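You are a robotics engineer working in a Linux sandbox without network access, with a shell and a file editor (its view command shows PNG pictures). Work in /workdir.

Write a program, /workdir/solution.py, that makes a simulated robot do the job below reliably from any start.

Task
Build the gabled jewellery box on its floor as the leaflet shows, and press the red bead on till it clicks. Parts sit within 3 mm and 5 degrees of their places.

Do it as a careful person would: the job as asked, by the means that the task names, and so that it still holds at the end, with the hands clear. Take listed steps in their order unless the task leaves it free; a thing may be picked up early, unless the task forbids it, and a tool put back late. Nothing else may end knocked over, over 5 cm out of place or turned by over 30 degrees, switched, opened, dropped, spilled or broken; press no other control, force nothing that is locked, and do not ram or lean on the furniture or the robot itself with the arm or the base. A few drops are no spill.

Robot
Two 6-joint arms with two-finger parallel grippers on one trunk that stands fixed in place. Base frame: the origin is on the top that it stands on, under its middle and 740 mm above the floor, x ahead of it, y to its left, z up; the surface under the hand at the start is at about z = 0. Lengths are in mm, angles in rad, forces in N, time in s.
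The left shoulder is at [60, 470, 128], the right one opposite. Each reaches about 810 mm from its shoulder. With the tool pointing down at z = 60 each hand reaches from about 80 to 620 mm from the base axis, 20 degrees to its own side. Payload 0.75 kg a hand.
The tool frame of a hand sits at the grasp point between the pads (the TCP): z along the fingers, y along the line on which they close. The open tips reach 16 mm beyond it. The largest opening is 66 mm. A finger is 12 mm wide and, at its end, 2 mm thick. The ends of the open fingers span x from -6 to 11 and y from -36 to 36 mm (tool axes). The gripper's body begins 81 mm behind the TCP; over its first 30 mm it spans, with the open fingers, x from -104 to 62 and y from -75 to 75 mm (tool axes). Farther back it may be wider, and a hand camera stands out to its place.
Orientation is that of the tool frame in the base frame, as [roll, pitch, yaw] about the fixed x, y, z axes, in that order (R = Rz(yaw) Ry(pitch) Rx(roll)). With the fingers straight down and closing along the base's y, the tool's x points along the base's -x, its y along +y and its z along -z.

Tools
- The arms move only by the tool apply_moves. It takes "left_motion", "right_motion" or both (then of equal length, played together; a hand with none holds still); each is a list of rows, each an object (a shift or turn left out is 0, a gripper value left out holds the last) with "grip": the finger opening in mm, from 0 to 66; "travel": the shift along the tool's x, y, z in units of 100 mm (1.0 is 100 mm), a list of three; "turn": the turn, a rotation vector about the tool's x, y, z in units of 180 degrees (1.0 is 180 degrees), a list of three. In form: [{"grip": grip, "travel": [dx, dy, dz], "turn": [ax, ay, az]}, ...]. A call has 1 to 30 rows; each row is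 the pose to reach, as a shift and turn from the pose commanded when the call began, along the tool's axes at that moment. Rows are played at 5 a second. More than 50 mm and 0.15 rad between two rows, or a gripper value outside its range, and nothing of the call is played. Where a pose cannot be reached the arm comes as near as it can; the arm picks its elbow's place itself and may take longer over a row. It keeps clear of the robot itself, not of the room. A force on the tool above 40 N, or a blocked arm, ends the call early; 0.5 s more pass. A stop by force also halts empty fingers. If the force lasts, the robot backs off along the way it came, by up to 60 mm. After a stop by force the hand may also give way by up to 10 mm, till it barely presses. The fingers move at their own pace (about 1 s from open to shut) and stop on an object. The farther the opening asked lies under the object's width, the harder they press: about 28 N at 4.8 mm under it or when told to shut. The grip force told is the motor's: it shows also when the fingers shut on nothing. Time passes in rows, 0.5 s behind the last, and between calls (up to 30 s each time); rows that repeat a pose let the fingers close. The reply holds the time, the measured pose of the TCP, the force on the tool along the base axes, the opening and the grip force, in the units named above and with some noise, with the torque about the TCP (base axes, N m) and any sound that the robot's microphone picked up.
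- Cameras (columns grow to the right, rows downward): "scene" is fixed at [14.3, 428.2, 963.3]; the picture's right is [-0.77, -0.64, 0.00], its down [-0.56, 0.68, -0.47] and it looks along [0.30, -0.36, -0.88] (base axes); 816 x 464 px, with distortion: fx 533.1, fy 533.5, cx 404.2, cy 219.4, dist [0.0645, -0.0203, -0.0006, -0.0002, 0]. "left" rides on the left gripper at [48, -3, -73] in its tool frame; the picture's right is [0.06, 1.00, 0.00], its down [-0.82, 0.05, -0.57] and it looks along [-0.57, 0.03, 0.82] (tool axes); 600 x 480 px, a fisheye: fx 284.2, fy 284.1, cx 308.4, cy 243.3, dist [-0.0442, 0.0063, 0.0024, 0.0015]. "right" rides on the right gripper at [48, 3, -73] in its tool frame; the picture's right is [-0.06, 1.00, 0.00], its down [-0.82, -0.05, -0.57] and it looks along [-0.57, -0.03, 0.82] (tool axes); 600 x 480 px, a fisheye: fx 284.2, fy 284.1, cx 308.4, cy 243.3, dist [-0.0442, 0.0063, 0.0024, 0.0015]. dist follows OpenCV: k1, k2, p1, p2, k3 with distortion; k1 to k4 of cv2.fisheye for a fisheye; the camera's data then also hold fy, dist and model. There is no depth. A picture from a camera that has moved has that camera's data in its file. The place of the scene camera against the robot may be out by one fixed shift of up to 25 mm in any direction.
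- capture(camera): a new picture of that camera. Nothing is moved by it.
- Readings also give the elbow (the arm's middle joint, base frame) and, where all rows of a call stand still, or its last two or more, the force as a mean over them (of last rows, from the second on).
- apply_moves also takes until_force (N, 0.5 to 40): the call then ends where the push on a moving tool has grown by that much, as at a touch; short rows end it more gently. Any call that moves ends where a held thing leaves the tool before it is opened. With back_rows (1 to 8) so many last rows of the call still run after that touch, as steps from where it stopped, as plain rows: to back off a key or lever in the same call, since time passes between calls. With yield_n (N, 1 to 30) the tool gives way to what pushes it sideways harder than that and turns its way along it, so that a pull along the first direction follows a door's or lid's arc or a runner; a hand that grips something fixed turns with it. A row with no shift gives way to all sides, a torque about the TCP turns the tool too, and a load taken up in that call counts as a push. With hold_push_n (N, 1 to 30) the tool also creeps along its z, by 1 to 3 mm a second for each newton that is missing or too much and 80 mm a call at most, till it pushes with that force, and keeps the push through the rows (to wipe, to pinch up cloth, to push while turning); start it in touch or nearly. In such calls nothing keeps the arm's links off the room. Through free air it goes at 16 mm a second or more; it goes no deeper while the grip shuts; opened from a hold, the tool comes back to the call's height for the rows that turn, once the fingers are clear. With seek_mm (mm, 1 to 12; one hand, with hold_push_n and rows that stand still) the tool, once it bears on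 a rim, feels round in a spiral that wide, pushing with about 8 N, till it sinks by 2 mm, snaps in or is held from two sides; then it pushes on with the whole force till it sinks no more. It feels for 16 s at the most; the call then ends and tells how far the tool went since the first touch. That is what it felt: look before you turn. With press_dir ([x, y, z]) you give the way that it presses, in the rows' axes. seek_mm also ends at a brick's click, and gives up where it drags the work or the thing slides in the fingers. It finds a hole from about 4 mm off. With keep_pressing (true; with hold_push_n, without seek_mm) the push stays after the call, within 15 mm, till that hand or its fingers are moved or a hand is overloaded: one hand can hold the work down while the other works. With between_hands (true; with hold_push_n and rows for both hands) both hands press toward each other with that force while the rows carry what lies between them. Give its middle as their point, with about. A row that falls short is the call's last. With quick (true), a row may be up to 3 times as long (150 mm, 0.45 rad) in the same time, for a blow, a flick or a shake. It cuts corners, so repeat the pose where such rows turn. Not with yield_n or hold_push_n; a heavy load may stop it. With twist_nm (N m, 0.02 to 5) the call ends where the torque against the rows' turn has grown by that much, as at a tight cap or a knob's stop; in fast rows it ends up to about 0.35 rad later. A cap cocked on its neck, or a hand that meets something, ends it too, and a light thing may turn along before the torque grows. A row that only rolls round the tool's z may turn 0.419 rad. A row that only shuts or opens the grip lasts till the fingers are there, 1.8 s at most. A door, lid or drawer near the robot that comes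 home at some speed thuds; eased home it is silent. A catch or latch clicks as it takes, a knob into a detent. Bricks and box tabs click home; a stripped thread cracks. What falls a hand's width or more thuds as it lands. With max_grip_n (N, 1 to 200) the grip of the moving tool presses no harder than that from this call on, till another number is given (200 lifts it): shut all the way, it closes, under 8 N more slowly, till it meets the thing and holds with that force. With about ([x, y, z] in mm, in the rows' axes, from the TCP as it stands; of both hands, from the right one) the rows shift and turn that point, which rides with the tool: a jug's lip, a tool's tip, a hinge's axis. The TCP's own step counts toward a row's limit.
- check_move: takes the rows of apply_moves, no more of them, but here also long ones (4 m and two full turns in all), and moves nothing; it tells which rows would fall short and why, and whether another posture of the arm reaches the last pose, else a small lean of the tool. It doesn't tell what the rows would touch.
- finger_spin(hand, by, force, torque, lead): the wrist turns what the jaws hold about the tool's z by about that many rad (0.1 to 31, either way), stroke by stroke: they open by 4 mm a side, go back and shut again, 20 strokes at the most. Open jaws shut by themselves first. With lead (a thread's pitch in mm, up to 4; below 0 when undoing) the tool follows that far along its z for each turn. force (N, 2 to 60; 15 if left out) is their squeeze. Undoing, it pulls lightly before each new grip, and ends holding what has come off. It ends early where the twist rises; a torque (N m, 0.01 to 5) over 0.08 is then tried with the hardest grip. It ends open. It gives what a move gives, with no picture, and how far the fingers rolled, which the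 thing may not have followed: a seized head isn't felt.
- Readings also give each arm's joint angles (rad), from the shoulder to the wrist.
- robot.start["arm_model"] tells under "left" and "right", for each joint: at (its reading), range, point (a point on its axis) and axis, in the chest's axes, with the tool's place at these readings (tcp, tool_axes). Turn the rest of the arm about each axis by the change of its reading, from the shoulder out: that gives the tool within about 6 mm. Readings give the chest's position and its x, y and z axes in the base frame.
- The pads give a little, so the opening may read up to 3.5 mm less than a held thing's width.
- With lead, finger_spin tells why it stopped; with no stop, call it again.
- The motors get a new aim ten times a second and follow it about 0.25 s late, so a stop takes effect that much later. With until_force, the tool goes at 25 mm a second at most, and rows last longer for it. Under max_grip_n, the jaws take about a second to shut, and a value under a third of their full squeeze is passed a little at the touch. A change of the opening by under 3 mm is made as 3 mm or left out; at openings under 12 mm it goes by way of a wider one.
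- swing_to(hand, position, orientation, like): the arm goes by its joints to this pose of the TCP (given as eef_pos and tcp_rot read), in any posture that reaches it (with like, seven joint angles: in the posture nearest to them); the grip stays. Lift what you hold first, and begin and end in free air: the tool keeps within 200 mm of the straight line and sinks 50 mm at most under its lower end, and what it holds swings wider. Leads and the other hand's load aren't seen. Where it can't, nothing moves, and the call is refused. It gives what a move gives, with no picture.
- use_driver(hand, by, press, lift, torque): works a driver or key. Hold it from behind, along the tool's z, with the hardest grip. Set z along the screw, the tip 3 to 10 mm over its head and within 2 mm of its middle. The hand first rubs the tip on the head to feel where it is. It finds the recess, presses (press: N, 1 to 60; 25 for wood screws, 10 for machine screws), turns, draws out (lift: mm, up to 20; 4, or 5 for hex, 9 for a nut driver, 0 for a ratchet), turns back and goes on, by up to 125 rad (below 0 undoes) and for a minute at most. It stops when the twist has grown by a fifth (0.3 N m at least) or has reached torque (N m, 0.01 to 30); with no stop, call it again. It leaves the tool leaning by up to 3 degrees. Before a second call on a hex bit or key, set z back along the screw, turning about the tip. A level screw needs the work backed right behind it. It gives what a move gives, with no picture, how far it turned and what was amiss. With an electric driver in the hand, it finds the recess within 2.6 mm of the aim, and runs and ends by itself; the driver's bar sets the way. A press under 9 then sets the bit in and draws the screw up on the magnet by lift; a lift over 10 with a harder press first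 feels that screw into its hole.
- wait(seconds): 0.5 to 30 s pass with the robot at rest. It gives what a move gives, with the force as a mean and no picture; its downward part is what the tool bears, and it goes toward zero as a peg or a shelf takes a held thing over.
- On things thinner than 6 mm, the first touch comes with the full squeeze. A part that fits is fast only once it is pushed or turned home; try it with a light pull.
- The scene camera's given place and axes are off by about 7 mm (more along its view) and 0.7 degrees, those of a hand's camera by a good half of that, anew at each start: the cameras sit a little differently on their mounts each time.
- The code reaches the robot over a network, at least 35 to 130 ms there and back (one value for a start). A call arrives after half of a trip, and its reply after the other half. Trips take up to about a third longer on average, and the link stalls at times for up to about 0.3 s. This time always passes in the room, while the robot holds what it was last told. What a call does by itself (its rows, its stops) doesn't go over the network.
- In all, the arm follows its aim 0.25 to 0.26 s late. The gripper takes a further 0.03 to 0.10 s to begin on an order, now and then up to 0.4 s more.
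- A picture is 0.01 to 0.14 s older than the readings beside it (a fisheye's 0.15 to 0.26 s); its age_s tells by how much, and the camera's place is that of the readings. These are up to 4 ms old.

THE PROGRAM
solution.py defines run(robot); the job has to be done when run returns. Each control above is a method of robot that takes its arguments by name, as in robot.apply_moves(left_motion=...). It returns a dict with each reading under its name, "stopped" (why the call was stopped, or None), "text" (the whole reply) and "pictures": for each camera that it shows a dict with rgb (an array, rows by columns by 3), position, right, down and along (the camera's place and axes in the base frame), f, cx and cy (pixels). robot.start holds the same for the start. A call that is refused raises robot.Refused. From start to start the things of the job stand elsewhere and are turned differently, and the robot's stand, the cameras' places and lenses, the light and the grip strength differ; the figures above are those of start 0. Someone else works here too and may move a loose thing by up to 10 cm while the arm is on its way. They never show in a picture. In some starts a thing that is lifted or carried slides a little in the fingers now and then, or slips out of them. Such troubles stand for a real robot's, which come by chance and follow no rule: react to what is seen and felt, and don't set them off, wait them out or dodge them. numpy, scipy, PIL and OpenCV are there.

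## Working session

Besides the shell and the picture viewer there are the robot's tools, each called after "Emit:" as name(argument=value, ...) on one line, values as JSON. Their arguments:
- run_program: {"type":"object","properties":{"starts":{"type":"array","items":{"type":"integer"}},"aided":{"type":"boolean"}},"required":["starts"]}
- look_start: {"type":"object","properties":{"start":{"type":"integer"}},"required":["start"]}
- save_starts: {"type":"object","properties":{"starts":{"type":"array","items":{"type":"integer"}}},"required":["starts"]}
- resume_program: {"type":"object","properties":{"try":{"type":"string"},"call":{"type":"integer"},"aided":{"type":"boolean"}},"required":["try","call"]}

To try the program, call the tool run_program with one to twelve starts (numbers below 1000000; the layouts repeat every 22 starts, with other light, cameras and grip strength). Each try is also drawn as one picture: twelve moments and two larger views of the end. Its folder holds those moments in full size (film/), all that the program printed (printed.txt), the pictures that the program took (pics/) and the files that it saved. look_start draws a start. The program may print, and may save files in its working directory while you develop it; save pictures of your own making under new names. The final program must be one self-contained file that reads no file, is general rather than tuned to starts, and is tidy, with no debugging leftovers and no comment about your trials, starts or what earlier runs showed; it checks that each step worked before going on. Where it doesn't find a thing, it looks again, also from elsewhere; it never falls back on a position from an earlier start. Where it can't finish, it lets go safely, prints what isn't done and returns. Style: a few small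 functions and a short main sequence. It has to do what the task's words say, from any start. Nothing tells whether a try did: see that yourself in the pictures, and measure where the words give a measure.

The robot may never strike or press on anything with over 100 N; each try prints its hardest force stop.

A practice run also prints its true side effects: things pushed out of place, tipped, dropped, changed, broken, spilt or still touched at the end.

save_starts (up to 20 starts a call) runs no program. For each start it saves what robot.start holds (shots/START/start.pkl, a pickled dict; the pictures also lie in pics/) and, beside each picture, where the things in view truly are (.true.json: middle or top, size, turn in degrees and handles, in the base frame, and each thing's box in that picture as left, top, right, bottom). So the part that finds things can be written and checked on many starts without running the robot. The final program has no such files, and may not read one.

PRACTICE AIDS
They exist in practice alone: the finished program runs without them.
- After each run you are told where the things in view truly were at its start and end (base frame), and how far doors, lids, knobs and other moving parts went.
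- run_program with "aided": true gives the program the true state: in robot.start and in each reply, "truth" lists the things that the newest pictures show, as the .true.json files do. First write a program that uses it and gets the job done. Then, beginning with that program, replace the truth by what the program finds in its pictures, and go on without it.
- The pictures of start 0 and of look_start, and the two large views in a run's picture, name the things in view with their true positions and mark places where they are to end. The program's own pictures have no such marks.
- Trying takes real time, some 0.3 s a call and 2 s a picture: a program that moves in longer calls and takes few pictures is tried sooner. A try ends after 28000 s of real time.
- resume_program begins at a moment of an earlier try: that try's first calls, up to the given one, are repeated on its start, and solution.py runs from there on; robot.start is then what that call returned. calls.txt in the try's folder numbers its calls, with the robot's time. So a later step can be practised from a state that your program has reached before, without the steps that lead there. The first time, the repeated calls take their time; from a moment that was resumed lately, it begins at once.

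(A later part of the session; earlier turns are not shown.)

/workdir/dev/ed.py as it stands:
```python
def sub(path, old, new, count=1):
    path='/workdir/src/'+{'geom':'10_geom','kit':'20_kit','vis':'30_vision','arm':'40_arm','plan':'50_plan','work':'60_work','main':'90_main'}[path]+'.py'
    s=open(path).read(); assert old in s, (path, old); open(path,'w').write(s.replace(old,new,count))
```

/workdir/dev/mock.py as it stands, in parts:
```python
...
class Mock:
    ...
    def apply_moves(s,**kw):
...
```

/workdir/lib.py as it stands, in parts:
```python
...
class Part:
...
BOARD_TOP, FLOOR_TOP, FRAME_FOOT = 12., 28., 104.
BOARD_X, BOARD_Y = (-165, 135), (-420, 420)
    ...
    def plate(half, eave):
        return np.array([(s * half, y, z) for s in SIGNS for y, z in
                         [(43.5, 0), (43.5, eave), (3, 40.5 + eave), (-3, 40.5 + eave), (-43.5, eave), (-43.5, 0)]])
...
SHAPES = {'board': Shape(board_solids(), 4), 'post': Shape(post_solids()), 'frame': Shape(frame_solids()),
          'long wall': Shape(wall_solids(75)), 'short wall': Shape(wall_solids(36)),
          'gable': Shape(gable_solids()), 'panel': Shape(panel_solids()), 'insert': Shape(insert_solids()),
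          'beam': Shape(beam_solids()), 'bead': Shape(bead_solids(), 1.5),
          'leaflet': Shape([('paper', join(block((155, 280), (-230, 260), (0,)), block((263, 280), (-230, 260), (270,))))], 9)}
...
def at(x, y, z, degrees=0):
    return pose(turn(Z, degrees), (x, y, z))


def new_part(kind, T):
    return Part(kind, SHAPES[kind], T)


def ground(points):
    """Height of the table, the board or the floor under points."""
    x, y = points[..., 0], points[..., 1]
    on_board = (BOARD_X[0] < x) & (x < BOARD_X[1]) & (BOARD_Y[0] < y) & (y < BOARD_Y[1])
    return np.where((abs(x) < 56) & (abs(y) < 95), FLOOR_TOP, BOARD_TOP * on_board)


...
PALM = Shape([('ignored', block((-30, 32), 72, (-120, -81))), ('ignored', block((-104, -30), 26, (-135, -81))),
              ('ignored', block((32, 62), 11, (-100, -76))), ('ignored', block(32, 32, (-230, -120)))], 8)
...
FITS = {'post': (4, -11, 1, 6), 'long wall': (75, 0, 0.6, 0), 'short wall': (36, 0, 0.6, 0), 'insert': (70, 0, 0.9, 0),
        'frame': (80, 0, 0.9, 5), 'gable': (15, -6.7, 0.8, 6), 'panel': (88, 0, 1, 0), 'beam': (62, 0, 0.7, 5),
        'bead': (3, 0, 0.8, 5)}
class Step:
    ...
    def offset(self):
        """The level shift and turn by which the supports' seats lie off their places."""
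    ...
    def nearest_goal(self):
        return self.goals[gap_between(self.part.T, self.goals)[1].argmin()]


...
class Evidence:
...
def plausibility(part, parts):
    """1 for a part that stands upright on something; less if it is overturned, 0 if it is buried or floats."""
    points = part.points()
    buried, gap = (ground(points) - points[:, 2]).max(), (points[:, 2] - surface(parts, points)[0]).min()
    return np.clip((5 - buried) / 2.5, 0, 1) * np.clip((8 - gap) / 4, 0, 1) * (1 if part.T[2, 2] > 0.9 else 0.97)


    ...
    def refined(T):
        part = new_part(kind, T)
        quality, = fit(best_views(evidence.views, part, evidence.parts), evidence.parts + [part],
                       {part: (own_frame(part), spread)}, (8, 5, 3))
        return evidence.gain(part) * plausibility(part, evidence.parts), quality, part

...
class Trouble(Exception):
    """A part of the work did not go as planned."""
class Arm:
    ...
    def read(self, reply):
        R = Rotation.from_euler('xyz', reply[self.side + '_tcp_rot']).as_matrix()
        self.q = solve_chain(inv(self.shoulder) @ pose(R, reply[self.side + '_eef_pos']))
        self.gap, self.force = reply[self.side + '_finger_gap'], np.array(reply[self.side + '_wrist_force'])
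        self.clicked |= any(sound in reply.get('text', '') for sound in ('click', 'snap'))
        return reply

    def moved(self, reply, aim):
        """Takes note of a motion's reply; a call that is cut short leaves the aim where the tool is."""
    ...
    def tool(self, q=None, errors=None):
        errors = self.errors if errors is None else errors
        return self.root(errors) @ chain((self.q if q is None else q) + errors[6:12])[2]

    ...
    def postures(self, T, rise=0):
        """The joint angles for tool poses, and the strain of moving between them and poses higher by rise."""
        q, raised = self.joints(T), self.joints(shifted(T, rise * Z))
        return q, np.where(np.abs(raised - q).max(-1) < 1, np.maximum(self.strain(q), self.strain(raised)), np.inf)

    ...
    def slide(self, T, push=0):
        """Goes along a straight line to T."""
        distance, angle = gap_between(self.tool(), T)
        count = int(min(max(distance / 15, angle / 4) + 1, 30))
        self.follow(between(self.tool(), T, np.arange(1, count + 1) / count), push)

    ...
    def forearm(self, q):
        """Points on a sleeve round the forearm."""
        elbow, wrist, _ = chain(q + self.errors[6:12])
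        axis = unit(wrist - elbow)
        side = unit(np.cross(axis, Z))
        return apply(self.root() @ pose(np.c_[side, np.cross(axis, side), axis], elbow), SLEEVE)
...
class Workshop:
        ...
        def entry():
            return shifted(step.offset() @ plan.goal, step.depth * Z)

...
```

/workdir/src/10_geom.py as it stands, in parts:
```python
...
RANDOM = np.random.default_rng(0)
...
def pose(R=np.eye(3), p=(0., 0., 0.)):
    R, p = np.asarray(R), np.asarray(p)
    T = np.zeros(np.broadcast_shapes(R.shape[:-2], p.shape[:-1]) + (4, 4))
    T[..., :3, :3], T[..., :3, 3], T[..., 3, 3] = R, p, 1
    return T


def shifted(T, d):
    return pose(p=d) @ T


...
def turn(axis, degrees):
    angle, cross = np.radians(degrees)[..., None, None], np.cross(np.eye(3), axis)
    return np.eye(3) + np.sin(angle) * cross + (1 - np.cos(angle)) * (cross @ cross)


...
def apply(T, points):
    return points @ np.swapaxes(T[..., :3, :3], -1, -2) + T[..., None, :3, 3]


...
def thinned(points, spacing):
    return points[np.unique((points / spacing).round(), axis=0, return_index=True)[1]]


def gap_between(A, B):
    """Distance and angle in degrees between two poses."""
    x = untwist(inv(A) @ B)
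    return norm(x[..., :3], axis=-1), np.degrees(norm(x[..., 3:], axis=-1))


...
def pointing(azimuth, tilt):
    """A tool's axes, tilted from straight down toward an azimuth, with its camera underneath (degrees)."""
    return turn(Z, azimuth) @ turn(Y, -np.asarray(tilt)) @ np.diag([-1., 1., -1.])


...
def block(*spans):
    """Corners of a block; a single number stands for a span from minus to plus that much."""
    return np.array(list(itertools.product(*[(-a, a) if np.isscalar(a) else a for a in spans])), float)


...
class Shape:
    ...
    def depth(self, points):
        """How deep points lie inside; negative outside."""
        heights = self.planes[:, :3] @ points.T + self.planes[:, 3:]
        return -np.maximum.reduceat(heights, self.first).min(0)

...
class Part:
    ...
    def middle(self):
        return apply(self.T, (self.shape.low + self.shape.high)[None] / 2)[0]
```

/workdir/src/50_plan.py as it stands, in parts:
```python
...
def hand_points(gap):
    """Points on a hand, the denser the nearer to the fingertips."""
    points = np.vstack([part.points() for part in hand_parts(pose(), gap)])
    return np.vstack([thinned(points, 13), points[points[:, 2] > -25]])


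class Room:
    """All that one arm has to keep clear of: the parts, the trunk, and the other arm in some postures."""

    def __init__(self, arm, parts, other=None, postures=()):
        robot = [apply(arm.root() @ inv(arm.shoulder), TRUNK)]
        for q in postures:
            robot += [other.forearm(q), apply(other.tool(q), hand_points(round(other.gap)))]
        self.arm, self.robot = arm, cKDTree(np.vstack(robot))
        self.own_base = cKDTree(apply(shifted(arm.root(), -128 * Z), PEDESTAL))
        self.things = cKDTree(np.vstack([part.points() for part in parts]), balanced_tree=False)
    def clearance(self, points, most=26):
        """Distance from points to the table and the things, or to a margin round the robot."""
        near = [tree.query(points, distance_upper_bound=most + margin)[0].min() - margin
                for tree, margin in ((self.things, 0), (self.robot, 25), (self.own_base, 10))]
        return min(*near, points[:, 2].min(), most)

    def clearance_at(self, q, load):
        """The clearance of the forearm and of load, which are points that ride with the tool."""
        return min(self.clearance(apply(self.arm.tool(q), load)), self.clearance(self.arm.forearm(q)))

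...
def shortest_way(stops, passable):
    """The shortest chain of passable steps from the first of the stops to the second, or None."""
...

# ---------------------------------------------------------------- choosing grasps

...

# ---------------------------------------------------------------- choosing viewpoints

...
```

```bash
cd /workdir && mkdir -p old && cp -r src old/src_a && cp dev/hook.py old/hook_a.py && cat dev/mock.py dev/t_plan.py dev/st.py dev/t4.py dev/lg dev/see.py dev/draw.py && ls runs | tail -30
```

```text
"""kinematic mock with rendering: python3 mock.py START"""
import os, sys, pickle, importlib.util
sys.path.insert(0,'/workdir/dev'); os.makedirs('/tmp/mock',exist_ok=True); os.chdir('/tmp/mock')
from t_plan import *
class Mock:
    class Refused(Exception): pass
    def __init__(s, n):
        s.start=pickle.load(open(f'/workdir/shots/{n}/start.pkl','rb')); s.parts,arms,ox=world(n); s.t=0
        s.arms={a.side:a for a in arms}
        for a in arms: a.read(s.start); a.errors[6:12]=np.random.randn(6)*0.02; a.aim=a.q; a.gap=66
    def reply(s):
        r=dict(t=s.t,stopped=None,text='',pictures={})
        for k,a in s.arms.items():
            T=a.shoulder@chain(a.q)[2]; r[k+'_eef_pos']=T[:3,3]; r[k+'_tcp_rot']=Rotation.from_matrix(T[:3,:3]).as_euler('xyz'); r[k+'_finger_gap']=a.gap; r[k+'_wrist_force']=[0,0,0]
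            r[k+'_joint angles']=np.insert(a.q*np.array([-a.sign,1,1,-a.sign,1,-a.sign]),2,0)
            if a.load: a.load.T=a.tool()@inv(a.grasp)
        return r
    def to(s,a,aim):
        a.heading=np.clip(a.heading+(aim-a.aim)/0.01,-1,1); a.aim=aim; a.q=aim-droop(aim,a.heading)
    def wait(s,seconds): s.t+=seconds; return s.reply()
    def swing_to(s,hand,position,orientation,like):
        a=s.arms[hand]; s.t+=2; s.to(a,solve_chain(inv(a.shoulder)@pose(Rotation.from_euler('xyz',orientation).as_matrix(),position))); return s.reply()
    def apply_moves(s,**kw):
        for k,a in s.arms.items():
            T0=chain(a.aim)[2]; last=np.zeros(6)
            for row in kw.get(k+'_motion',[]):
                x=np.r_[np.array(row.get('travel',[0,0,0]))*100,np.array(row.get('turn',[0,0,0]))*np.pi]
                assert norm((x-last)[:3])<50 and norm((x-last)[3:])<0.15, 'row too long'
                last=x; s.to(a,solve_chain(T0@twist(x))); s.t+=0.2
                if 'grip' in row:
                    a.gap=row['grip']; a.load=None
                    if a.gap<1:
                        line=apply(a.tool(),PAD+[0,0,3]+np.arange(-20,20,.25)[:,None]*Y)
                        for p in s.parts[2:]:
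                            w=np.any([p.shape.depth(apply(inv(p.T),line+e*a.tool()[:3,0]+f*a.tool()[:3,2]))>0 for e in(-5,0,5) for f in (0,-5)],0).nonzero()[0]
                            if len(w): a.gap=np.ptp(w)*.25-2; a.load=p; a.grasp=inv(p.T)@a.tool()
        return s.reply()
    def capture(s,camera):
        a=s.arms[camera]; pic=dict(s.start['pictures'][camera]); v=View(pic,a.camera(),(1,1),[h for b in s.arms.values() for h in b.hand()])
        px=np.indices((480,600)).reshape(2,-1)[::-1].T.astype(float); d,k,n=v.trace(s.parts,px)
        pic['rgb']=cv2.GaussianBlur(shade(k,n).reshape(480,600,3),(0,0),0.8).astype(np.uint8)
        return dict(t=s.t,stopped=None,text='',pictures={camera:pic})
spec=importlib.util.spec_from_file_location('solution','/workdir/solution.py'); m=importlib.util.module_from_spec(spec); sys.modules['solution']=m; spec.loader.exec_module(m)
if len(sys.argv)>2: m.LAST=int(sys.argv[2])
m.run(Mock(int(sys.argv[1])))
from draw import *
class Fake:
    def __init__(s, st): s.start = st
def world(s):
    tr=truth(s); ox=max(x['centre'][0]-95 for x in tr if 'post' in x['name'])
    parts=standing_parts()
    for t in tr:
        k=t['name'].split()[-1]
        if k in ('insert','panel','beam','bead','frame'):
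            sh=SHAPES[k]; R=turn(Z,t['yaw']+90); c=np.array(t['centre'])-[ox,-70,0]
            if t['tilt']>60: R=R@turn(X,90)
            p=new_part(k,pose(R,c)@pose(p=-(sh.low+sh.high)/2))
            if 0<t['tilt']<60:
                best=None
                for a in range(0,360,5):
                    T=pose(turn(turn(Z,a)@X,t['tilt'])@R,c)@pose(p=-(sh.low+sh.high)/2); P=apply(T,sh.points); pen=(ground(P)-P[:,2]).max()
                    if best is None or pen<best[0]: best=(pen,T)
                p.T=best[1]
            parts.append(p)
    st=pickle.load(open(f'/workdir/shots/{s}/start.pkl','rb'))
    arms=[Arm(Fake(st),x) for x in('left','right')]
    for a in arms:
        a.errors[0]=350-ox; a.q=a.joints(pose(pointing(0,0),(250-ox,480*a.sign+70,270)))
    return parts,arms,ox
def describe(T):
    z=T[:3,2]; return 'az%4.0f t%3.0f cam%s'%(np.degrees(np.arctan2(z[1],z[0])),np.degrees(np.arccos(min(1,-z[2]))),'^' if T[2,0]>0.05 else 'v')
if __name__=='__main__':
  for s in map(int,sys.argv[1:]):
    parts,arms,ox=world(s); steps=instructions(); done=[]
    for step in steps:
        t0=time.time(); opts=[]
        for p in parts:
            if p.kind==step.kind and p not in done:
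                rooms=[Room(a,[x for x in parts if x is not p]) for a in arms]
                opts.append((direct_plan(rooms,p,step.goals,step.depth+25),p))
        txt=' | '.join('-' if pl is None else '%.2f'%pl.cost for pl,p in opts)
        ok=[o for o in opts if o[0]]
        if ok:
            pl,p=min(ok,key=lambda o:o[0].cost); txt+='   '+pl.arm.side+' pick '+describe(p.T@pl.grasp)+' put '+describe(pl.goal@pl.grasp)
        else:
            for _,p in opts:
                rooms=[Room(a,[x for x in parts if x is not p]) for a in arms]; pl=plan_by_way_of_table(rooms,p,step.goals,step.depth+25)
                txt+=' VIA '+('NONE' if not pl else '%.2f %s %s %.0f %s'%(pl.cost,pl.arm.side,pl.goal[:3,3],np.degrees(np.arctan2(pl.goal[1,0],pl.goal[0,0])),describe(pl.goal@pl.grasp)))
        p.T=step.T; done.append(p); 
        if step.kind in ('insert','panel','beam','bead') or not ok: print(s,step.kind,txt,'%.1fs'%(time.time()-t0))
from see import *
def state(run,k):
    s = pickle.load(open(folder(run)+'/state%02d.pkl'%k, 'rb')); shop = Workshop.__new__(Workshop); shop.arms = []
    for d in s['arms']:
        arm = Arm.__new__(Arm); arm.__dict__.update(d); shop.arms.append(arm)
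    shop.parts = [new_part(*p) for p in s['parts']]; shop.fixed = [shop.parts[i] for i in s['fixed']]
    steps = instructions()
    for j,(step, i) in enumerate(zip(steps, s['steps'])):
        step.part = None if i is None else shop.parts[i]; step.seat = s['seats'][j] if 'seats' in s else step.part and step.part.T
    return shop,steps
def describe(T):
    z=T[:3,2]; return 'az%.0f t%.0f %s'%(np.degrees(np.arctan2(z[1],z[0])),np.degrees(np.arccos(min(1,-z[2]))),'^' if T[2,0]>0.05 else 'v')
from see import *
import re
for a in sys.argv[1:]:
    path=f'/workdir/my/survey{a}.pkl' if a.isdigit() else sorted(glob.glob(folder(a)+'/survey*.pkl'))[0]; s=int(re.findall(r'\d+',a)[-1])%22
    rec,parts,views=load(path)
    tr=truth(s); off=np.array([[t['centre'][0]-95,-70,0] for t in tr if 'post' in t['name']]).max(0)
    line=f'{s}'; t0=time.time(); ev=Evidence(views,standing_parts())
    for kind in ('frame','insert','panel','panel','beam','bead'):
        p,q=search(kind,ev,TABLE); g=ev.gain(p); tw=ev.gain(new_part(kind,p.T@TWINS[kind])) if kind in TWINS else 0; ev.add(p)
        t=min((t for t in tr if t['name'].endswith(kind)),key=lambda t:norm(t['centre']-off-p.middle()))
        yaw=np.degrees(np.arctan2(p.T[1,0],p.T[0,0]))-90
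        line+=f" | {kind[:4]} q{q:.2f} g{g:.0f}/{tw:.0f} e{norm(t['centre']-off-p.middle()):.1f} y{(yaw-t['yaw']+180)%360-180:.0f} t{np.degrees(np.arccos(p.T[2,2])):.0f}/{t['tilt']:.0f}"
    print(line,'%.0fs'%(time.time()-t0),flush=True)
#!/bin/bash
# lg RUN [from-step [to-step]]: compact log
f=$(ls -d /workdir/runs/${1%/} /workdir/runs/${1%/}* 2>/dev/null | head -1)/log.txt
awk -v a=${2:-0} -v b=${3:-99} '/ STEP /{k=$4} k>=a && k<=b' $f | grep -v -E "${SKIP:-grip|watch|slide}" | sed -E 's/^ *([0-9]+) +[0-9]+ +/\1 /; s/ (long |short )?[a-z]+ q/ q/; s/OFF //' | cut -c1-${W:-150}
from draw import *
import os
def load(path):
    rec=pickle.load(open(path,'rb')); parts=[new_part(*p) for p in rec['parts']]; views=[]
    for d in rec['views']:
        v=View.__new__(View); v.__dict__.update(d); v.rgb=cv2.imdecode(d['rgb'],1).astype(np.float32); v.hands=[Part('robot',PALM if h else FINGER,T) for h,T in d['hands']]; views.append(v)
    return rec,parts,views
def folder(r): return r if os.path.isdir(r) else sorted(glob.glob(f'/workdir/runs/{r}*'))[0]
if __name__=='__main__':
    o=dict(a.split('=') for a in sys.argv[2:] if '=' in a); ims=[]; R=float(o.get('r',110)); S=float(o.get('s',2))
    for n in [a for a in sys.argv[2:] if '=' not in a]:
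        rec,parts,views=load(folder(sys.argv[1])+'/v%03d.pkl'%int(n)); p=parts[rec['part']]
        for k,v in enumerate(views):
            if 'v' in o and k!=int(o['v']): continue
            c=v.pixels(apply(p.T,np.array([[0,0,float(o['z'])]])) if 'z' in o else p.middle()[None])[0]
            raw='raw' in o
            ims.append(overlay(v,[] if raw else parts,scale=S,hits='hits' in o,hands='hands' in o,crop=(c,R) if R else None,label=f'{n} {v.side}',gamma=float(o.get('g',0.7))))
    sheet(ims,int(o.get('c',2)))
import pickle, json, glob, sys, time
sys.path.insert(0, '/workdir')
from lib import *
np.set_printoptions(precision=2, suppress=True, linewidth=200)
def overlay(view, parts, scale=1.4, hits=True, hands=True, gamma=0.8, crop=None, label=''):
    im = cv2.resize((255 * (np.clip(view.rgb[:, :, ::-1], 0, 255) / 255.) ** gamma).astype(np.uint8), None, fx=scale, fy=scale, interpolation=cv2.INTER_CUBIC)
    for p in parts + (view.hands if hands else []):
        sh = p.shape; A, B = sh.corners[sh.edges[:, 0]], sh.corners[sh.edges[:, 1]]
        n = np.clip(norm(B - A, axis=1) / 0.8, 2, 300).astype(int); e = np.repeat(np.arange(len(n)), n); fr = (np.arange(len(e)) - np.repeat(np.cumsum(n) - n, n) + 0.5) / n[e]
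        W = apply(p.T, A[e] + fr[:, None] * (B - A)[e]); uv = view.pixels(W); ok = view.shows(uv); W = W[ok]; uv = uv[ok]
        if not len(W): continue
        d = norm(W - view.T[:3, 3], axis=1)
        vis = trace(parts + view.hands, view.T[:3, 3], unit(W - view.T[:3, 3]))[0] > d - 0.3
        u = ((uv[vis] + 0.5) * scale - 0.5).round().astype(int); im[u[:, 1], u[:, 0]] = (255, 255, 0) if p.kind == 'robot' else (0, 255, 0)
    if hits and hasattr(view, 'edges') and 'found' in view.edges:
        for h, g in zip(view.edges['found'], view.edges['good']):
            cv2.circle(im, tuple(((h + 0.5) * scale - 0.5).round().astype(int).tolist()), 1, (255, 0, 255) if g else (0, 0, 255), -1)
    if crop is not None:
        c, r = (np.array(crop[0]) * scale).astype(int), int(crop[1] * scale)
        im = cv2.copyMakeBorder(im, r, r, r, r, cv2.BORDER_CONSTANT); c = np.clip(c, 0, np.array(im.shape[1::-1]) - 2 * r); im = im[c[1]:c[1] + 2 * r, c[0]:c[0] + 2 * r]
    im = im[::-1, ::-1].copy()
    cv2.putText(im, label, (4, 16), 0, 0.5, (0, 255, 255), 1)
    return im
def sheet(ims, cols=2, out='/workdir/my/a.png'):
    h, w = max(i.shape[0] for i in ims), max(i.shape[1] for i in ims)
    ims = [cv2.copyMakeBorder(i, 0, h - i.shape[0], 0, w - i.shape[1], cv2.BORDER_CONSTANT) for i in ims]
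    while len(ims) % cols: ims.append(np.zeros_like(ims[0]))
    cv2.imwrite(out, np.vstack([np.hstack(ims[i:i + cols]) for i in range(0, len(ims), cols)]))
def truth(s):
    return json.load(open(f'/workdir/shots/{s}/pics/000_scene.true.json'))['things']
018_start13
018_start4
018_start7
019_start7
020_start13
021_start13
022_start13
023_start13
024_start13
025_start0
025_start13
025_start4
026_start0
026_start13
026_start4
027_start13
028_start13
029_start13
030_start1
030_start12
030_start2
030_start3
030_start5
030_start6
031_start13
032_start13
033_start13
034_start13
035_start13
036_start13
```

```bash
cd /workdir && python3 - <<'EOF'
s=open('src/50_plan.py').read()
a=s.index('# ---------------------------------------------------------------- choosing grasps')
b=s.index('# ---------------------------------------------------------------- choosing viewpoints')
new='''# ---------------------------------------------------------------- grasps

def pinches(xs, ys, zs, axes, width):
    return [(point, axis, width) for point in itertools.product(xs, ys, zs) for axis in axes]


PAD = np.array([2., 0., 9.])
LIFT, HOVER, SLACK, SCOOP = 45., 28., 12, 50
AROUND = [turn(Z, degrees) @ X for degrees in range(0, 180, 30)]
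PINCHES = {'post': pinches([0], [0], [52, 64], [X, Y], 16),
           'long wall': pinches([0], [0], [15, 60], [X], 5), 'short wall': pinches([0], [0], [15, 60], [X], 5),
           'insert': pinches([0], [0], [42], [X], 7), 'frame': pinches([0], [0], [19], [X], 16),
           'gable': pinches([0], [0], [28], [X], 5), 'panel': pinches([3], [0], [16], [Y], 22),
           'beam': pinches([0], [0], [10.5], [X], 17) + pinches([0], [0], [20], AROUND, 5),
           'bead': pinches([0], [0], [9], AROUND, 16)}
SPARE_PINCHES = {
    'post': pinches([0], [0], [10, 24, 38], [X, Y], 16),
    'long wall': pinches([0], [-70, -40, 0, 40, 70], [5, 70], [X], 5) + pinches([0], [-70, 70], [37.5], [X], 5),
    'short wall': pinches([0], [-31, 0, 31], [5, 70], [X], 5) + pinches([0], [-31, 31], [37.5], [X], 5),
    'insert': pinches([-35, 35], [0], [18], [X], 4) + pinches([0], [-68.5, 68.5], [18], [Y], 4)
    + pinches([-32, 32], [0], [13], [Z], 26) + pinches([0], [-50, 50], [42], [X], 7),
    'frame': pinches([0], [-89, 89], [4], [Z], 8) + pinches([0], [-40, 40], [19], [X], 16),
    'gable': pinches([0], [-20, 20], [20.5], [X], 5) + pinches([0], [-33, 33], [4.5], [X], 5)
    + pinches([0], [0], [-1.7], [X], 5) + pinches([-5.5, 0, 5.5], [0], [54], [Y], 5),
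    'panel': pinches([-26, 26], [-83, -45, 45, 83], [2.5], [Z], 5) + pinches([0], [-83, 83], [2.5], [Z], 5),
    'beam': pinches([0], [-50, 50], [0, 5.3, 10.5], [X], 17) + pinches([-3, 3], [-35, 35], [5.3], [Z], 11),
    'bead': []}


def records(grasps):
    """Each grasp has the tool's pose in the part's frame once it holds, and the pose and opening that it shuts from."""
    fields = [('held', float, (4, 4)), ('start', float, (4, 4)), ('width', float), ('opening', float), ('cost', float)]
    return np.array(grasps, fields).view(np.recarray)


def clears(kind, T, opening):
    return SHAPES[kind].depth(apply(T, hand_points(opening))).max() < -1


def pinch_poses(kind, point, axis, width, degrees):
    """Poses of the tool, so many degrees apart, in which the pads pinch a point and the hand clears the part."""
    down = X if axis[2] else -Z
    axes = np.array([np.c_[np.cross(s * axis, down), s * axis, down] for s in SIGNS])
    poses = pose(axes[:, None] @ turn(Y, np.arange(-180, 180, degrees)), point).reshape(-1, 4, 4) @ pose(p=-PAD)
    return [T for T in poses if clears(kind, T, width + 3)]


@functools.cache
def usual_grasps(kind):
    """The grasps that are fit for putting a part in."""
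    return records([(T, T, width, width + SLACK, 6 * (width < PINCHES[kind][0][2]))
                    for point, axis, width in PINCHES[kind] for T in pinch_poses(kind, point, axis, width, 5)])


@functools.cache
def all_grasps(kind):
    return records(usual_grasps(kind).tolist() + [
        (T, T, width, width + SLACK, 2)
        for point, axis, width in SPARE_PINCHES[kind] for T in pinch_poses(kind, point, axis, width, 10)])


@functools.cache
def scoops(kind):
    """Grasps that begin askew, with one finger under a free edge, which it lifts as it shuts."""
    found = []
    for grasp, s, degrees in itertools.product(all_grasps(kind), SIGNS, (0, 15, 28, 36)):
        edge = grasp.held @ pose(turn(X, -s * degrees), (0, s * (grasp.width / 2 + 2), 4))
        start = edge @ pose(p=(0, -s * SCOOP / 2, -4))
        if grasp.cost and clears(kind, start, SCOOP):
            found.append((grasp.held, start, grasp.width, SCOOP, 2.5 + (degrees / 30) ** 2))
    return records(found)


@functools.cache
def touches(kind):
    """Poses in which both fingertips stand on a face of a thin plate."""
    opening, level = (40, 11) if kind == 'gable' else (55, 37.5)
    poses = [pose(turn(Y, 90 * s) @ pointing(azimuth, tilt), (-2.5 * s, 0, level)) @ pose(p=(-2, 0, -17 - 0.09 * abs(tilt)))
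             for s in SIGNS for azimuth in range(0, 360, 180 if kind == 'gable' else 45) for tilt in range(-30, 46, 15)]
    return records([(T, T, 0, opening, 1 - abs(T[0, 2])) for T in poses])


def is_usual(kind, held):
    return min(norm(apply(held, PAD[None]) - point) for point, _, _ in PINCHES[kind]) < 12


# ---------------------------------------------------------------- getting hold of a part

def awkwardness(T):
    """Grows as the hand's camera comes to lie above the fingers, where they hide what is under them."""
    return 2 * np.maximum(T[..., 2, 0], 0) + 0.5 * np.maximum(T[..., 2, 2] + 0.6, 0)


def way_out(T):
    """Straight up for fingers that stand side by side, else back along them."""
    return Z if abs(T[2, 1]) < 0.3 and T[2, 2] < 0 else -T[:3, 2]


def headroom(T, opening):
    points = apply(T, hand_points(opening))
    return (points[:, 2] - ground(points)).min()


def tightness(room, T, q, rise, opening):
    """Grows as the open hand comes near to something on its way in to T; inf if it is too near."""
    if headroom(T, opening) < 0.5:
        return np.inf
    hand = hand_points(opening)
    tips, rest = hand[hand[:, 2] > -5], hand[hand[:, 2] <= -5]
    near = min(room.clearance(apply(T, rest), 14), room.clearance(apply(T, tips), 10) + 4)
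    if near > 4.5:
        before = np.vstack([apply(shifted(T, away * way_out(T)), hand) for away in (12, 30, rise)])
        near = min(near, room.clearance(before, 14) + 2 * (way_out(T)[2] < 1), room.clearance(room.arm.forearm(q)) - 10)
    return (max(14 - near, 0) / 8) ** 2 if near > 4.5 else np.inf


class Holds:
    """The grasps that one arm could get on a part, with the rough cost of getting each, and a closer check."""

    def __init__(self, room, part, grasps, costs=0, check=lambda k: 0, meetings=None):
        self.room, self.arm, self.part, self.grasps, self.meetings = room, room.arm, part, grasps, meetings
        self.costs, self.check = grasps.cost + costs, functools.cache(check)


def holding(room):
    arm = room.arm
    return Holds(room, arm.load, records([(arm.grasp, arm.grasp, arm.gap, arm.opening, 0)]))


def taking(room, part, grasps):
    starts = part.T @ grasps.start
    q, strain = room.arm.postures(starts, LIFT)
    return Holds(room, part, grasps, strain + 0.1 * awkwardness(starts),
                 lambda k: tightness(room, starts[k], q[k], LIFT, grasps.opening[k]))


def meeting_places(room, count):
    """Poses in the free air between the arms in which one of them can hold its part, and their costs."""
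    arm, shape = room.arm, room.arm.load.shape
    places = pose(Rotation.random(1500, RANDOM).as_matrix(), RANDOM.uniform((-170, 20, 200), (-90, 120, 280), (1500, 3)))
    places = places @ pose(p=-(shape.low + shape.high) / 2)
    q, costs = arm.postures(places @ arm.grasp)
    costs = costs + awkwardness(places @ arm.grasp) / 4 + gap_between(arm.load.T, places)[1] / 200
    free = [k for k in np.argsort(costs)[:count] if costs[k] < np.inf and room.clearance_at(q[k], carried_points(arm)) > 20]
    return places[free], costs[free]


def receiving(giving, room, grasps, later=()):
    """How an arm could take a part out of the other's hand, leaving room for some later grasps."""
    giver, (places, costs) = giving.arm, meeting_places(giving, 250)
    starts = places[:, None] @ grasps.held
    q, strain = room.arm.postures(starts)
    costs = costs[:, None] + strain + awkwardness(starts) / 4
    best = costs.argmin(0)
    hands = cKDTree(np.vstack([apply(T, hand_points(giver.opening)) for T in [giver.grasp, *later]]))

    def check(k):
        hand = hand_points(grasps.opening[k])
        near = min(hands.query(apply(grasps.held[k] @ pose(p=-back * Z), hand), distance_upper_bound=60)[0].min() - back / 2
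                   for back in (0, LIFT))
        return (max(30 - near, 0) / 12) ** 2 if near > 12 and room.clearance_at(q[best[k], k], hand) > 20 else np.inf
    return Holds(room, giver.load, grasps, costs.min(0), check, places[best])


# ---------------------------------------------------------------- plans

class Plan:
    """How one arm gets hold of a part, where it brings it, and what for: to seat, put down, drag, or just hold it."""

    def __init__(self, holds, k, goal, cost, purpose):
        self.arm, self.part, self.grasp = holds.arm, holds.part, holds.grasps[k]
        self.meeting = None if holds.meetings is None else holds.meetings[k]
        self.goal, self.cost, self.purpose = goal, cost, purpose


def plan_to_hold(options):
    """The easiest plan that gets hold of a part at all, or None."""
    best, least = None, np.inf
    for holds in options:
        for k in np.argsort(holds.costs):
            if holds.costs[k] + 0.1 < least and holds.costs[k] + holds.check(k) < least:
                least = holds.costs[k] + holds.check(k)
                best = Plan(holds, k, None, least, 'hold')
    return best


def direct_plan(options, goals, rise=LIFT, purpose='seat'):
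    """The easiest plan that brings a part to one of some goals in one grasp, or None."""
    best, least = None, np.inf
    for holds in options:
        ends = goals[:, None] @ holds.grasps.held
        q, strain = holds.arm.postures(ends, rise)
        costs = holds.costs + strain + awkwardness(ends)
        for g, k in zip(*np.unravel_index(np.argsort(costs, None)[:400], costs.shape)):
            if costs[g, k] + 0.1 < least and costs[g, k] + holds.check(k) + 0.1 < least:
                cost = costs[g, k] + holds.check(k) + tightness(holds.room, ends[g, k], q[g, k], rise, holds.grasps.opening[k])
                if cost < least:
                    best, least = Plan(holds, k, goals[g], cost, purpose), cost
    return best


def resting_places(part, room):
    """Poses in which a part would stand flat and free, on the board or on the table before it."""
    spots = np.mgrid[-230:101:25, -250:301:25].reshape(2, -1).T
    places = np.array([at(x, y, 0, degrees) for x, y in spots for degrees in range(0, 360, 30)])
    levels = ground(apply(places, block(*zip(part.shape.low - 5, part.shape.high + 5))))
    places[:, 2, 3] = levels[:, 0] - part.shape.low[2]
    places = places[(np.ptp(levels, axis=1) == 0) & (levels[:, 0] <= BOARD_TOP)]
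    near = room.things.query(apply(shifted(places, 12 * Z), thinned(part.shape.points, 14)), distance_upper_bound=11.5)
    return places[np.isinf(near[0]).all(1)]


def ease(arm, poses, held, costs):
    """For each of some poses of a part, the least cost at which an arm gets there with one of some grasps."""
    some = np.flatnonzero(np.isfinite(costs) & (held[:, 2, 2] < 0.3))
    some = some[::len(some) // 30 + 1]
    tools = poses[:, None] @ held[some]
    return (arm.postures(tools, LIFT)[1] + 0.5 * awkwardness(tools) + costs[some]).min(1, initial=np.inf)


def plan_by_way_of_table(options, rooms, goals, rise):
    """A plan that puts a part down where an arm can take it anew for its goal, or None."""
    part, found = options[0].part, []
    grasps, places = usual_grasps(part.kind), resting_places(part, rooms[0])
    ends = goals[:, None] @ grasps.held
    costs = np.min([ease(holds.arm, places, holds.grasps.held, holds.costs) for holds in options], 0)
    costs += np.min([ease(room.arm, places, grasps.held, grasps.cost + (room.arm.postures(ends, rise)[1] + awkwardness(ends)).min(0))
                     for room in rooms], 0)
    for k in np.argsort(costs)[:60]:
        plan = costs[k] < np.inf and direct_plan(options, places[k][None], purpose='put down')
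        onward = plan and direct_plan([taking(room, new_part(part.kind, places[k]), grasps) for room in rooms], goals, rise)
        if onward:
            plan.cost += onward.cost
            found.append(plan)
        if len(found) > 3:
            break
    return min(found, key=lambda plan: plan.cost, default=None)


def plan_to_rescue(rooms, part):
    """A plan that gets hold of a part in whatever way it can be reached, or None."""
    return plan_to_hold([taking(room, part, grasps(part.kind)) for room in rooms for grasps in (all_grasps, scoops)
                         if len(grasps(part.kind))])


def plan_to_drag(rooms, part):
    """A plan that slides a lying plate on, along a free way, toward where it overhangs the board; or None."""
    centre, outline = part.middle(), thinned(part.shape.points, 5)
    level = Rotation.align_vectors([np.sign(part.T[2, 0]) * Z], [part.T[:3, 0]])[0].as_matrix() @ part.T[:3, :3]
    flat = pose(level) @ pose(p=-(part.shape.low + part.shape.high) / 2)
    heading = np.degrees(np.arctan2(level[1, 1], level[0, 1]))

    def placed(stop):
        return at(*100 * stop[:2], BOARD_TOP + 2.5, 100 * stop[2]) @ flat

    def crowding(stop):
        points = apply(placed(stop), outline) * [1, 1, 0] + (BOARD_TOP + 8) * Z
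        return np.isfinite(rooms[0].things.query(points, distance_upper_bound=7.5)[0]).sum()

    def passable(a, b):
        counts = [crowding(stop) for stop in np.linspace(a, b, int(10 * norm(b - a)) + 2)]
        return counts[-1] == 0 and (np.diff(counts) <= 2).all()

    start = np.r_[centre[:2], 0] / 100
    turns = (np.arange(0, 360, 45) - heading + 180) % 360 - 180
    ends = np.array([(0, y, degrees) for y in range(-300, 381, 20) for degrees in turns if abs(degrees) < 100]) / 100
    ends[:, 0] = [(BOARD_X[0] + max(-apply(placed(end), outline)[:, 0].min() - 22, 20)) / 100 for end in ends]
    detours = np.c_[RANDOM.uniform(-1.4, 1.1, 200), RANDOM.uniform(-3.8, 3.8, 200), RANDOM.choice(turns, 200) / 100]
    detours = detours[np.argsort(norm(detours - start, axis=1))]
    detours = [stop for stop in detours if crowding(stop) == 0][:16]
    ends = [end for end in ends[np.argsort(norm(ends - start, axis=1))] if crowding(end) == 0 and norm(end - start) > 0.06]
    options = [taking(room, part, touches(part.kind)) for room in rooms]
    for end in ends[:20]:
        way = shortest_way(np.array([start, end, *detours]), passable)
        plan = way and direct_plan(options, placed(way[0])[None], purpose='drag')
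        if plan and plan_to_rescue(rooms, new_part(part.kind, placed(end))):
            return plan
    return None


'''
s=s[:a]+new+s[b:]
s=s.replace('''class Room:
''','''def carried_points(arm):
    """Points on an arm's hand and on what it holds, in the tool's frame."""
    load = [apply(inv(arm.grasp), thinned(arm.load.shape.points, 8))] if arm.load else []
    return np.vstack([hand_points(round(arm.gap)), *load])


class Room:
''')
open('src/50_plan.py','w').write('\n\n'+s)
EOF
cd dev && python3 - <<'EOF'
from ed import sub
sub('kit','''TWINS = {'panel': pose(turn(Z, 180)), 'beam': pose(turn(Y, 180), 10.6 * Z)}
''','''QUARTERS = pose(turn(Z, np.arange(0, 360, 90)))
TWINS = {'panel': QUARTERS[2:3], 'beam': [pose(turn(Y, 180), 10.6 * Z)],
         'short wall': [pose(turn(X, 90), (0, 37.5, 37.5))],
         'post': [*QUARTERS[1:], *pose(turn(X, 180), 76 * Z) @ QUARTERS]}
PLATES = ('long wall', 'short wall', 'gable')
''')
sub('kit','''        Part('robot', PALM, tool)]



''','''        Part('robot', PALM, tool)]

''')
sub('kit','''        half, level, self.slack, self.stir = FITS[kind]
        self.foot = np.array([(0, s * half, level) for s in SIGNS])
''','''        if kind.endswith('wall'):
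            self.goals = np.vstack([self.goals, self.goals @ pose(turn(X, 180), 75 * Z)])
        half, level, self.slack, self.stir = FITS[kind]
        self.foot = apply(T, np.array([(0, s * half, level) for s in SIGNS]))
        self.efforts = 0
''')
sub('kit','''        return apply(T, self.foot) - apply(part.T, self.foot)
''','''        foot = apply(inv(self.nearest_goal(T)), self.foot)
        return apply(T, foot) - apply(part.T, foot)
''')
sub('kit','step.nearest_goal(), points','step.nearest_goal(step.part.T), points')
sub('kit','''    def nearest_goal(self):
        return self.goals[gap_between(self.part.T, self.goals)[1].argmin()]
''','''    def nearest_goal(self, T):
        return self.goals[gap_between(T, self.goals)[1].argmin()]

    def place(self, part):
        """Where a part belongs on the supports as they stand."""
        return self.offset() @ self.nearest_goal(part.T)

    def is_over(self, part, aside, above):
        """Whether a part is no farther than this from its way in, and no higher than this over the entry."""
        misses = self.misses(part, self.place(part))
        upright = gap_between(part.T, self.place(part))[1] < 20
        return upright and norm(misses[:, :2], axis=1).max() < aside and -misses[:, 2].min() < self.depth + above

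    def has_entered(self, part):
        return self.is_over(part, 4, -2.2)
''')
sub('vis','''    if kind in TWINS:
        twin = new_part(kind, part.T @ TWINS[kind])
        if evidence.gain(twin) * plausibility(twin, evidence.parts) > gain:
            gain, quality, part = refined(twin.T)
    return part''','''    twin = likeliest_twin(part, lambda twin: evidence.gain(twin) * plausibility(twin, evidence.parts))
    if twin is not part:
        gain, quality, part = refined(twin.T)
    return part''')
sub('vis','''def search(kind''','''def likeliest_twin(part, worth):
    """A part, or one that is turned so as to look nearly the same, whichever is worth most."""
    return max([part] + [new_part(part.kind, part.T @ T) for T in TWINS.get(part.kind, ())], key=worth)


def search(kind''')
sub('arm','''            self.moved(self.robot.apply_moves(**{self.side + '_motion': rows}), path[k:k + 30][-1])
''','''            self.moved(self.send(rows), path[k:k + 30][-1])

    def send(self, rows):
        try:
            return self.robot.apply_moves(**{self.side + '_motion': rows})
        except self.robot.Refused as refusal:
            raise Trouble(f'the {self.side} arm cannot move on: {refusal}') from None
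''')
sub('arm','''        self.read(self.robot.apply_moves(**{self.side + '_motion': [{'grip': float(opening)}]}))
''','''        self.read(self.send([{'grip': float(opening)}]))
''')
sub('arm','''        self.load = self.grasp = None
''','''        self.load, self.grasp, self.opening, self.setbacks = None, None, 66, 0
''')
sub('arm','''    def aim_for(self, T):''','''    def back_off(self, way):
        self.slide(shifted(self.tool(), way))

    def aim_for(self, T):''')
EOF
```

```text
(no output)
```

```bash
cd /workdir && SKIP=xxx W=130 dev/lg 030_start5 15 15 | tail -32; for r in 030_start5 030_start6 030_start2 030_start1; do grep -h "grip . 0 " runs/$r/log.txt | awk '{printf "%s ", $7}'; echo; done
```

```text
871 STEP 15 bead
873 grip l 66 gap 65.9 moved [0.1 -0.1 -0.1][-0.0 -0.0 0.1]
883 v159 INSPECT q0.75 [-120.4 409.2 21.5] [-0.00 -0.00 1.00] gain 424/0 cpu 330
883 TAKE bead left [-120 409 14] az-116 t45 -> [0 0 170] az-90 t45 cost 1.32 cpu 331
884 grip l 28 gap 27.7 moved [0.4 -0.3 0.0][-0.1 -0.0 0.1]
888 v160 q0.56 d0.4/0.3  0.66/0.6
889 slide l miss [0.6 0.7 0.4][0.3 0.1 0.1] F [2 0 3] gap 27.7
890 slide l miss [-0.4 -0.6 -0.3][-0.2 0.1 0.0] F [2 2 6] gap 27.7
891 grip l 0 gap 14.8 moved [-0.5 -0.3 -0.0][-0.2 -0.1 -0.1]
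892 slide l miss [-1.3 0.7 -0.6][0.1 -0.2 -0.2] F [-1 -0 -4] gap 14.8
895 watch [-127 -105 290] az40 t45
898 v161 q0.47 d0.6/0.5 [-0.6 -1.1 28.2][0.5 -0.6 -0.3] 0.79/1.2 0.86/0.6
902 v162 q0.43 d0.2/0.0 [2.7 -0.9 17.6][-0.4 0.0 0.7] 0.80/1.1 0.85/0.6
906 v163 q0.41 d0.2/0.0 [-0.1 0.4 2.1][-0.2 0.1 0.6] 0.80/1.3 0.85/0.6
907 sink [-0.0 -0.0 -7.1] F [1 -1 3]
910 v164 q0.34 d0.1/0.3 [0.3 1.2 -3.4][-0.0 0.0 0.6] 0.74/1.3 0.81/0.5
912 bear 6 F [2 -1 4] moved [-0.2 0.6 -4.5][0.4 -0.2 -0.2] gap 14.8 False
914 bear 10 F [2 -2 10] moved [0.4 -0.3 -0.5][-0.2 0.1 0.2] gap 14.8 False
915 >> apply_moves None left joints allow a turn about the tool's z of: [2.094, -3.84] | heard: snap
916 bear 14 F [-3 2 12] moved [0.1 0.1 -1.0][0.1 0.0 0.1] gap 14.8 True
918 bear 8 F [2 -2 10] moved [-0.2 0.2 0.2][0.1 -0.0 -0.2] gap 14.8 True
920 bear 2 F [2 -2 2] moved [1.0 -0.3 0.8][-0.2 -0.0 0.3] gap 14.8 True
923 v165 q-1.00 d0.0/0.0 [1.5 1.6 -8.6][0.2 -0.1 0.8] 0.69/1.6 0.82/0.6
924 grip l 28 gap 27.7 moved [-1.1 0.5 -1.3][0.3 0.3 -0.2]
925 slide l miss [1.1 0.1 1.3][-0.1 -0.5 -0.0] F [0 0 -4] gap 27.7
928 v166 q0.44 d1.9/0.1 [-0.7 -0.6 -9.2][0.0 -0.0 -0.1] 0.78/1.2 0.85/0.4
15.5 14.8 15.5 15.5 4.0 4.0 4.0 4.0 5.8 15.1 4.0 4.3 20.9 20.9 20.9 15.8 15.8 14.8 
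15.6 14.8 15.6 15.2 4.2 4.2 4.2 4.2 6.1 15.2 4.2 4.2 20.9 20.9 16.0 14.4 
15.4 15.0 15.4 15.4 4.2 4.2 4.2 4.2 0.0 
15.2 0.0 15.4 14.8 15.4 15.4 4.2 4.2 4.2 4.2 5.9 15.2 0.0 15.2 15.2 15.2 15.2 
```

```bash
cd /workdir && ls runs/030_start5 | grep -v -E "^v[0-9]|^state" ; grep -h -E "OFF" runs/030_start6/log.txt | tail -2 | cut -c1-120; cd dev; export OMP_NUM_THREADS=1; python3 - <<'EOF'
import pickle, numpy as np
np.set_printoptions(precision=1, suppress=True)
for r in ('030_start5','030_start6'):
    s=pickle.load(open(f'/workdir/runs/{r}/state16.pkl','rb'))
    print([(s['parts'][i][0], s['parts'][i][1][:3,3]) for i in s['steps'][9:]])
EOF
```

```text
calls.txt
film
film.png
log.txt
moves.pkl
pics
printed.txt
solution.py
survey001.pkl
 929  1150   v167 bead q0.28 d0.8/0.1 OFF [0.2 1.6 -9.0][1.0 0.0 -0.3] 0.73/1.5 0.80/1.0
 934  1156   v168 bead q0.57 d2.0/0.1 OFF [-0.3 -0.6 -9.0][0.0 -0.1 0.0] 0.79/0.7 0.81/1.0
[('frame', array([ -0. ,   0. , 104.3])), ('gable', array([  0.4,  61.5, 111.8])), ('gable', array([ -0.7, -62. , 112. ])), ('panel', array([ 25.3,  -1.2, 134.7])), ('panel', array([-26.1,  -0.5, 134.4])), ('beam', array([  0.1,  -1.2, 160.3])), ('bead', array([ -0.2,  -1.8, 171.8]))]
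[('frame', array([ -0.6,  -0.8, 104.2])), ('gable', array([ -0.8,  60.7, 111.9])), ('gable', array([ -0.9, -62.9, 112.1])), ('panel', array([ 24.9,  -1.8, 134.6])), ('panel', array([-26.4,  -1. , 134.4])), ('beam', array([ -1. ,  -1.2, 160. ])), ('bead', array([ -1.3,  -1.8, 172. ]))]
```

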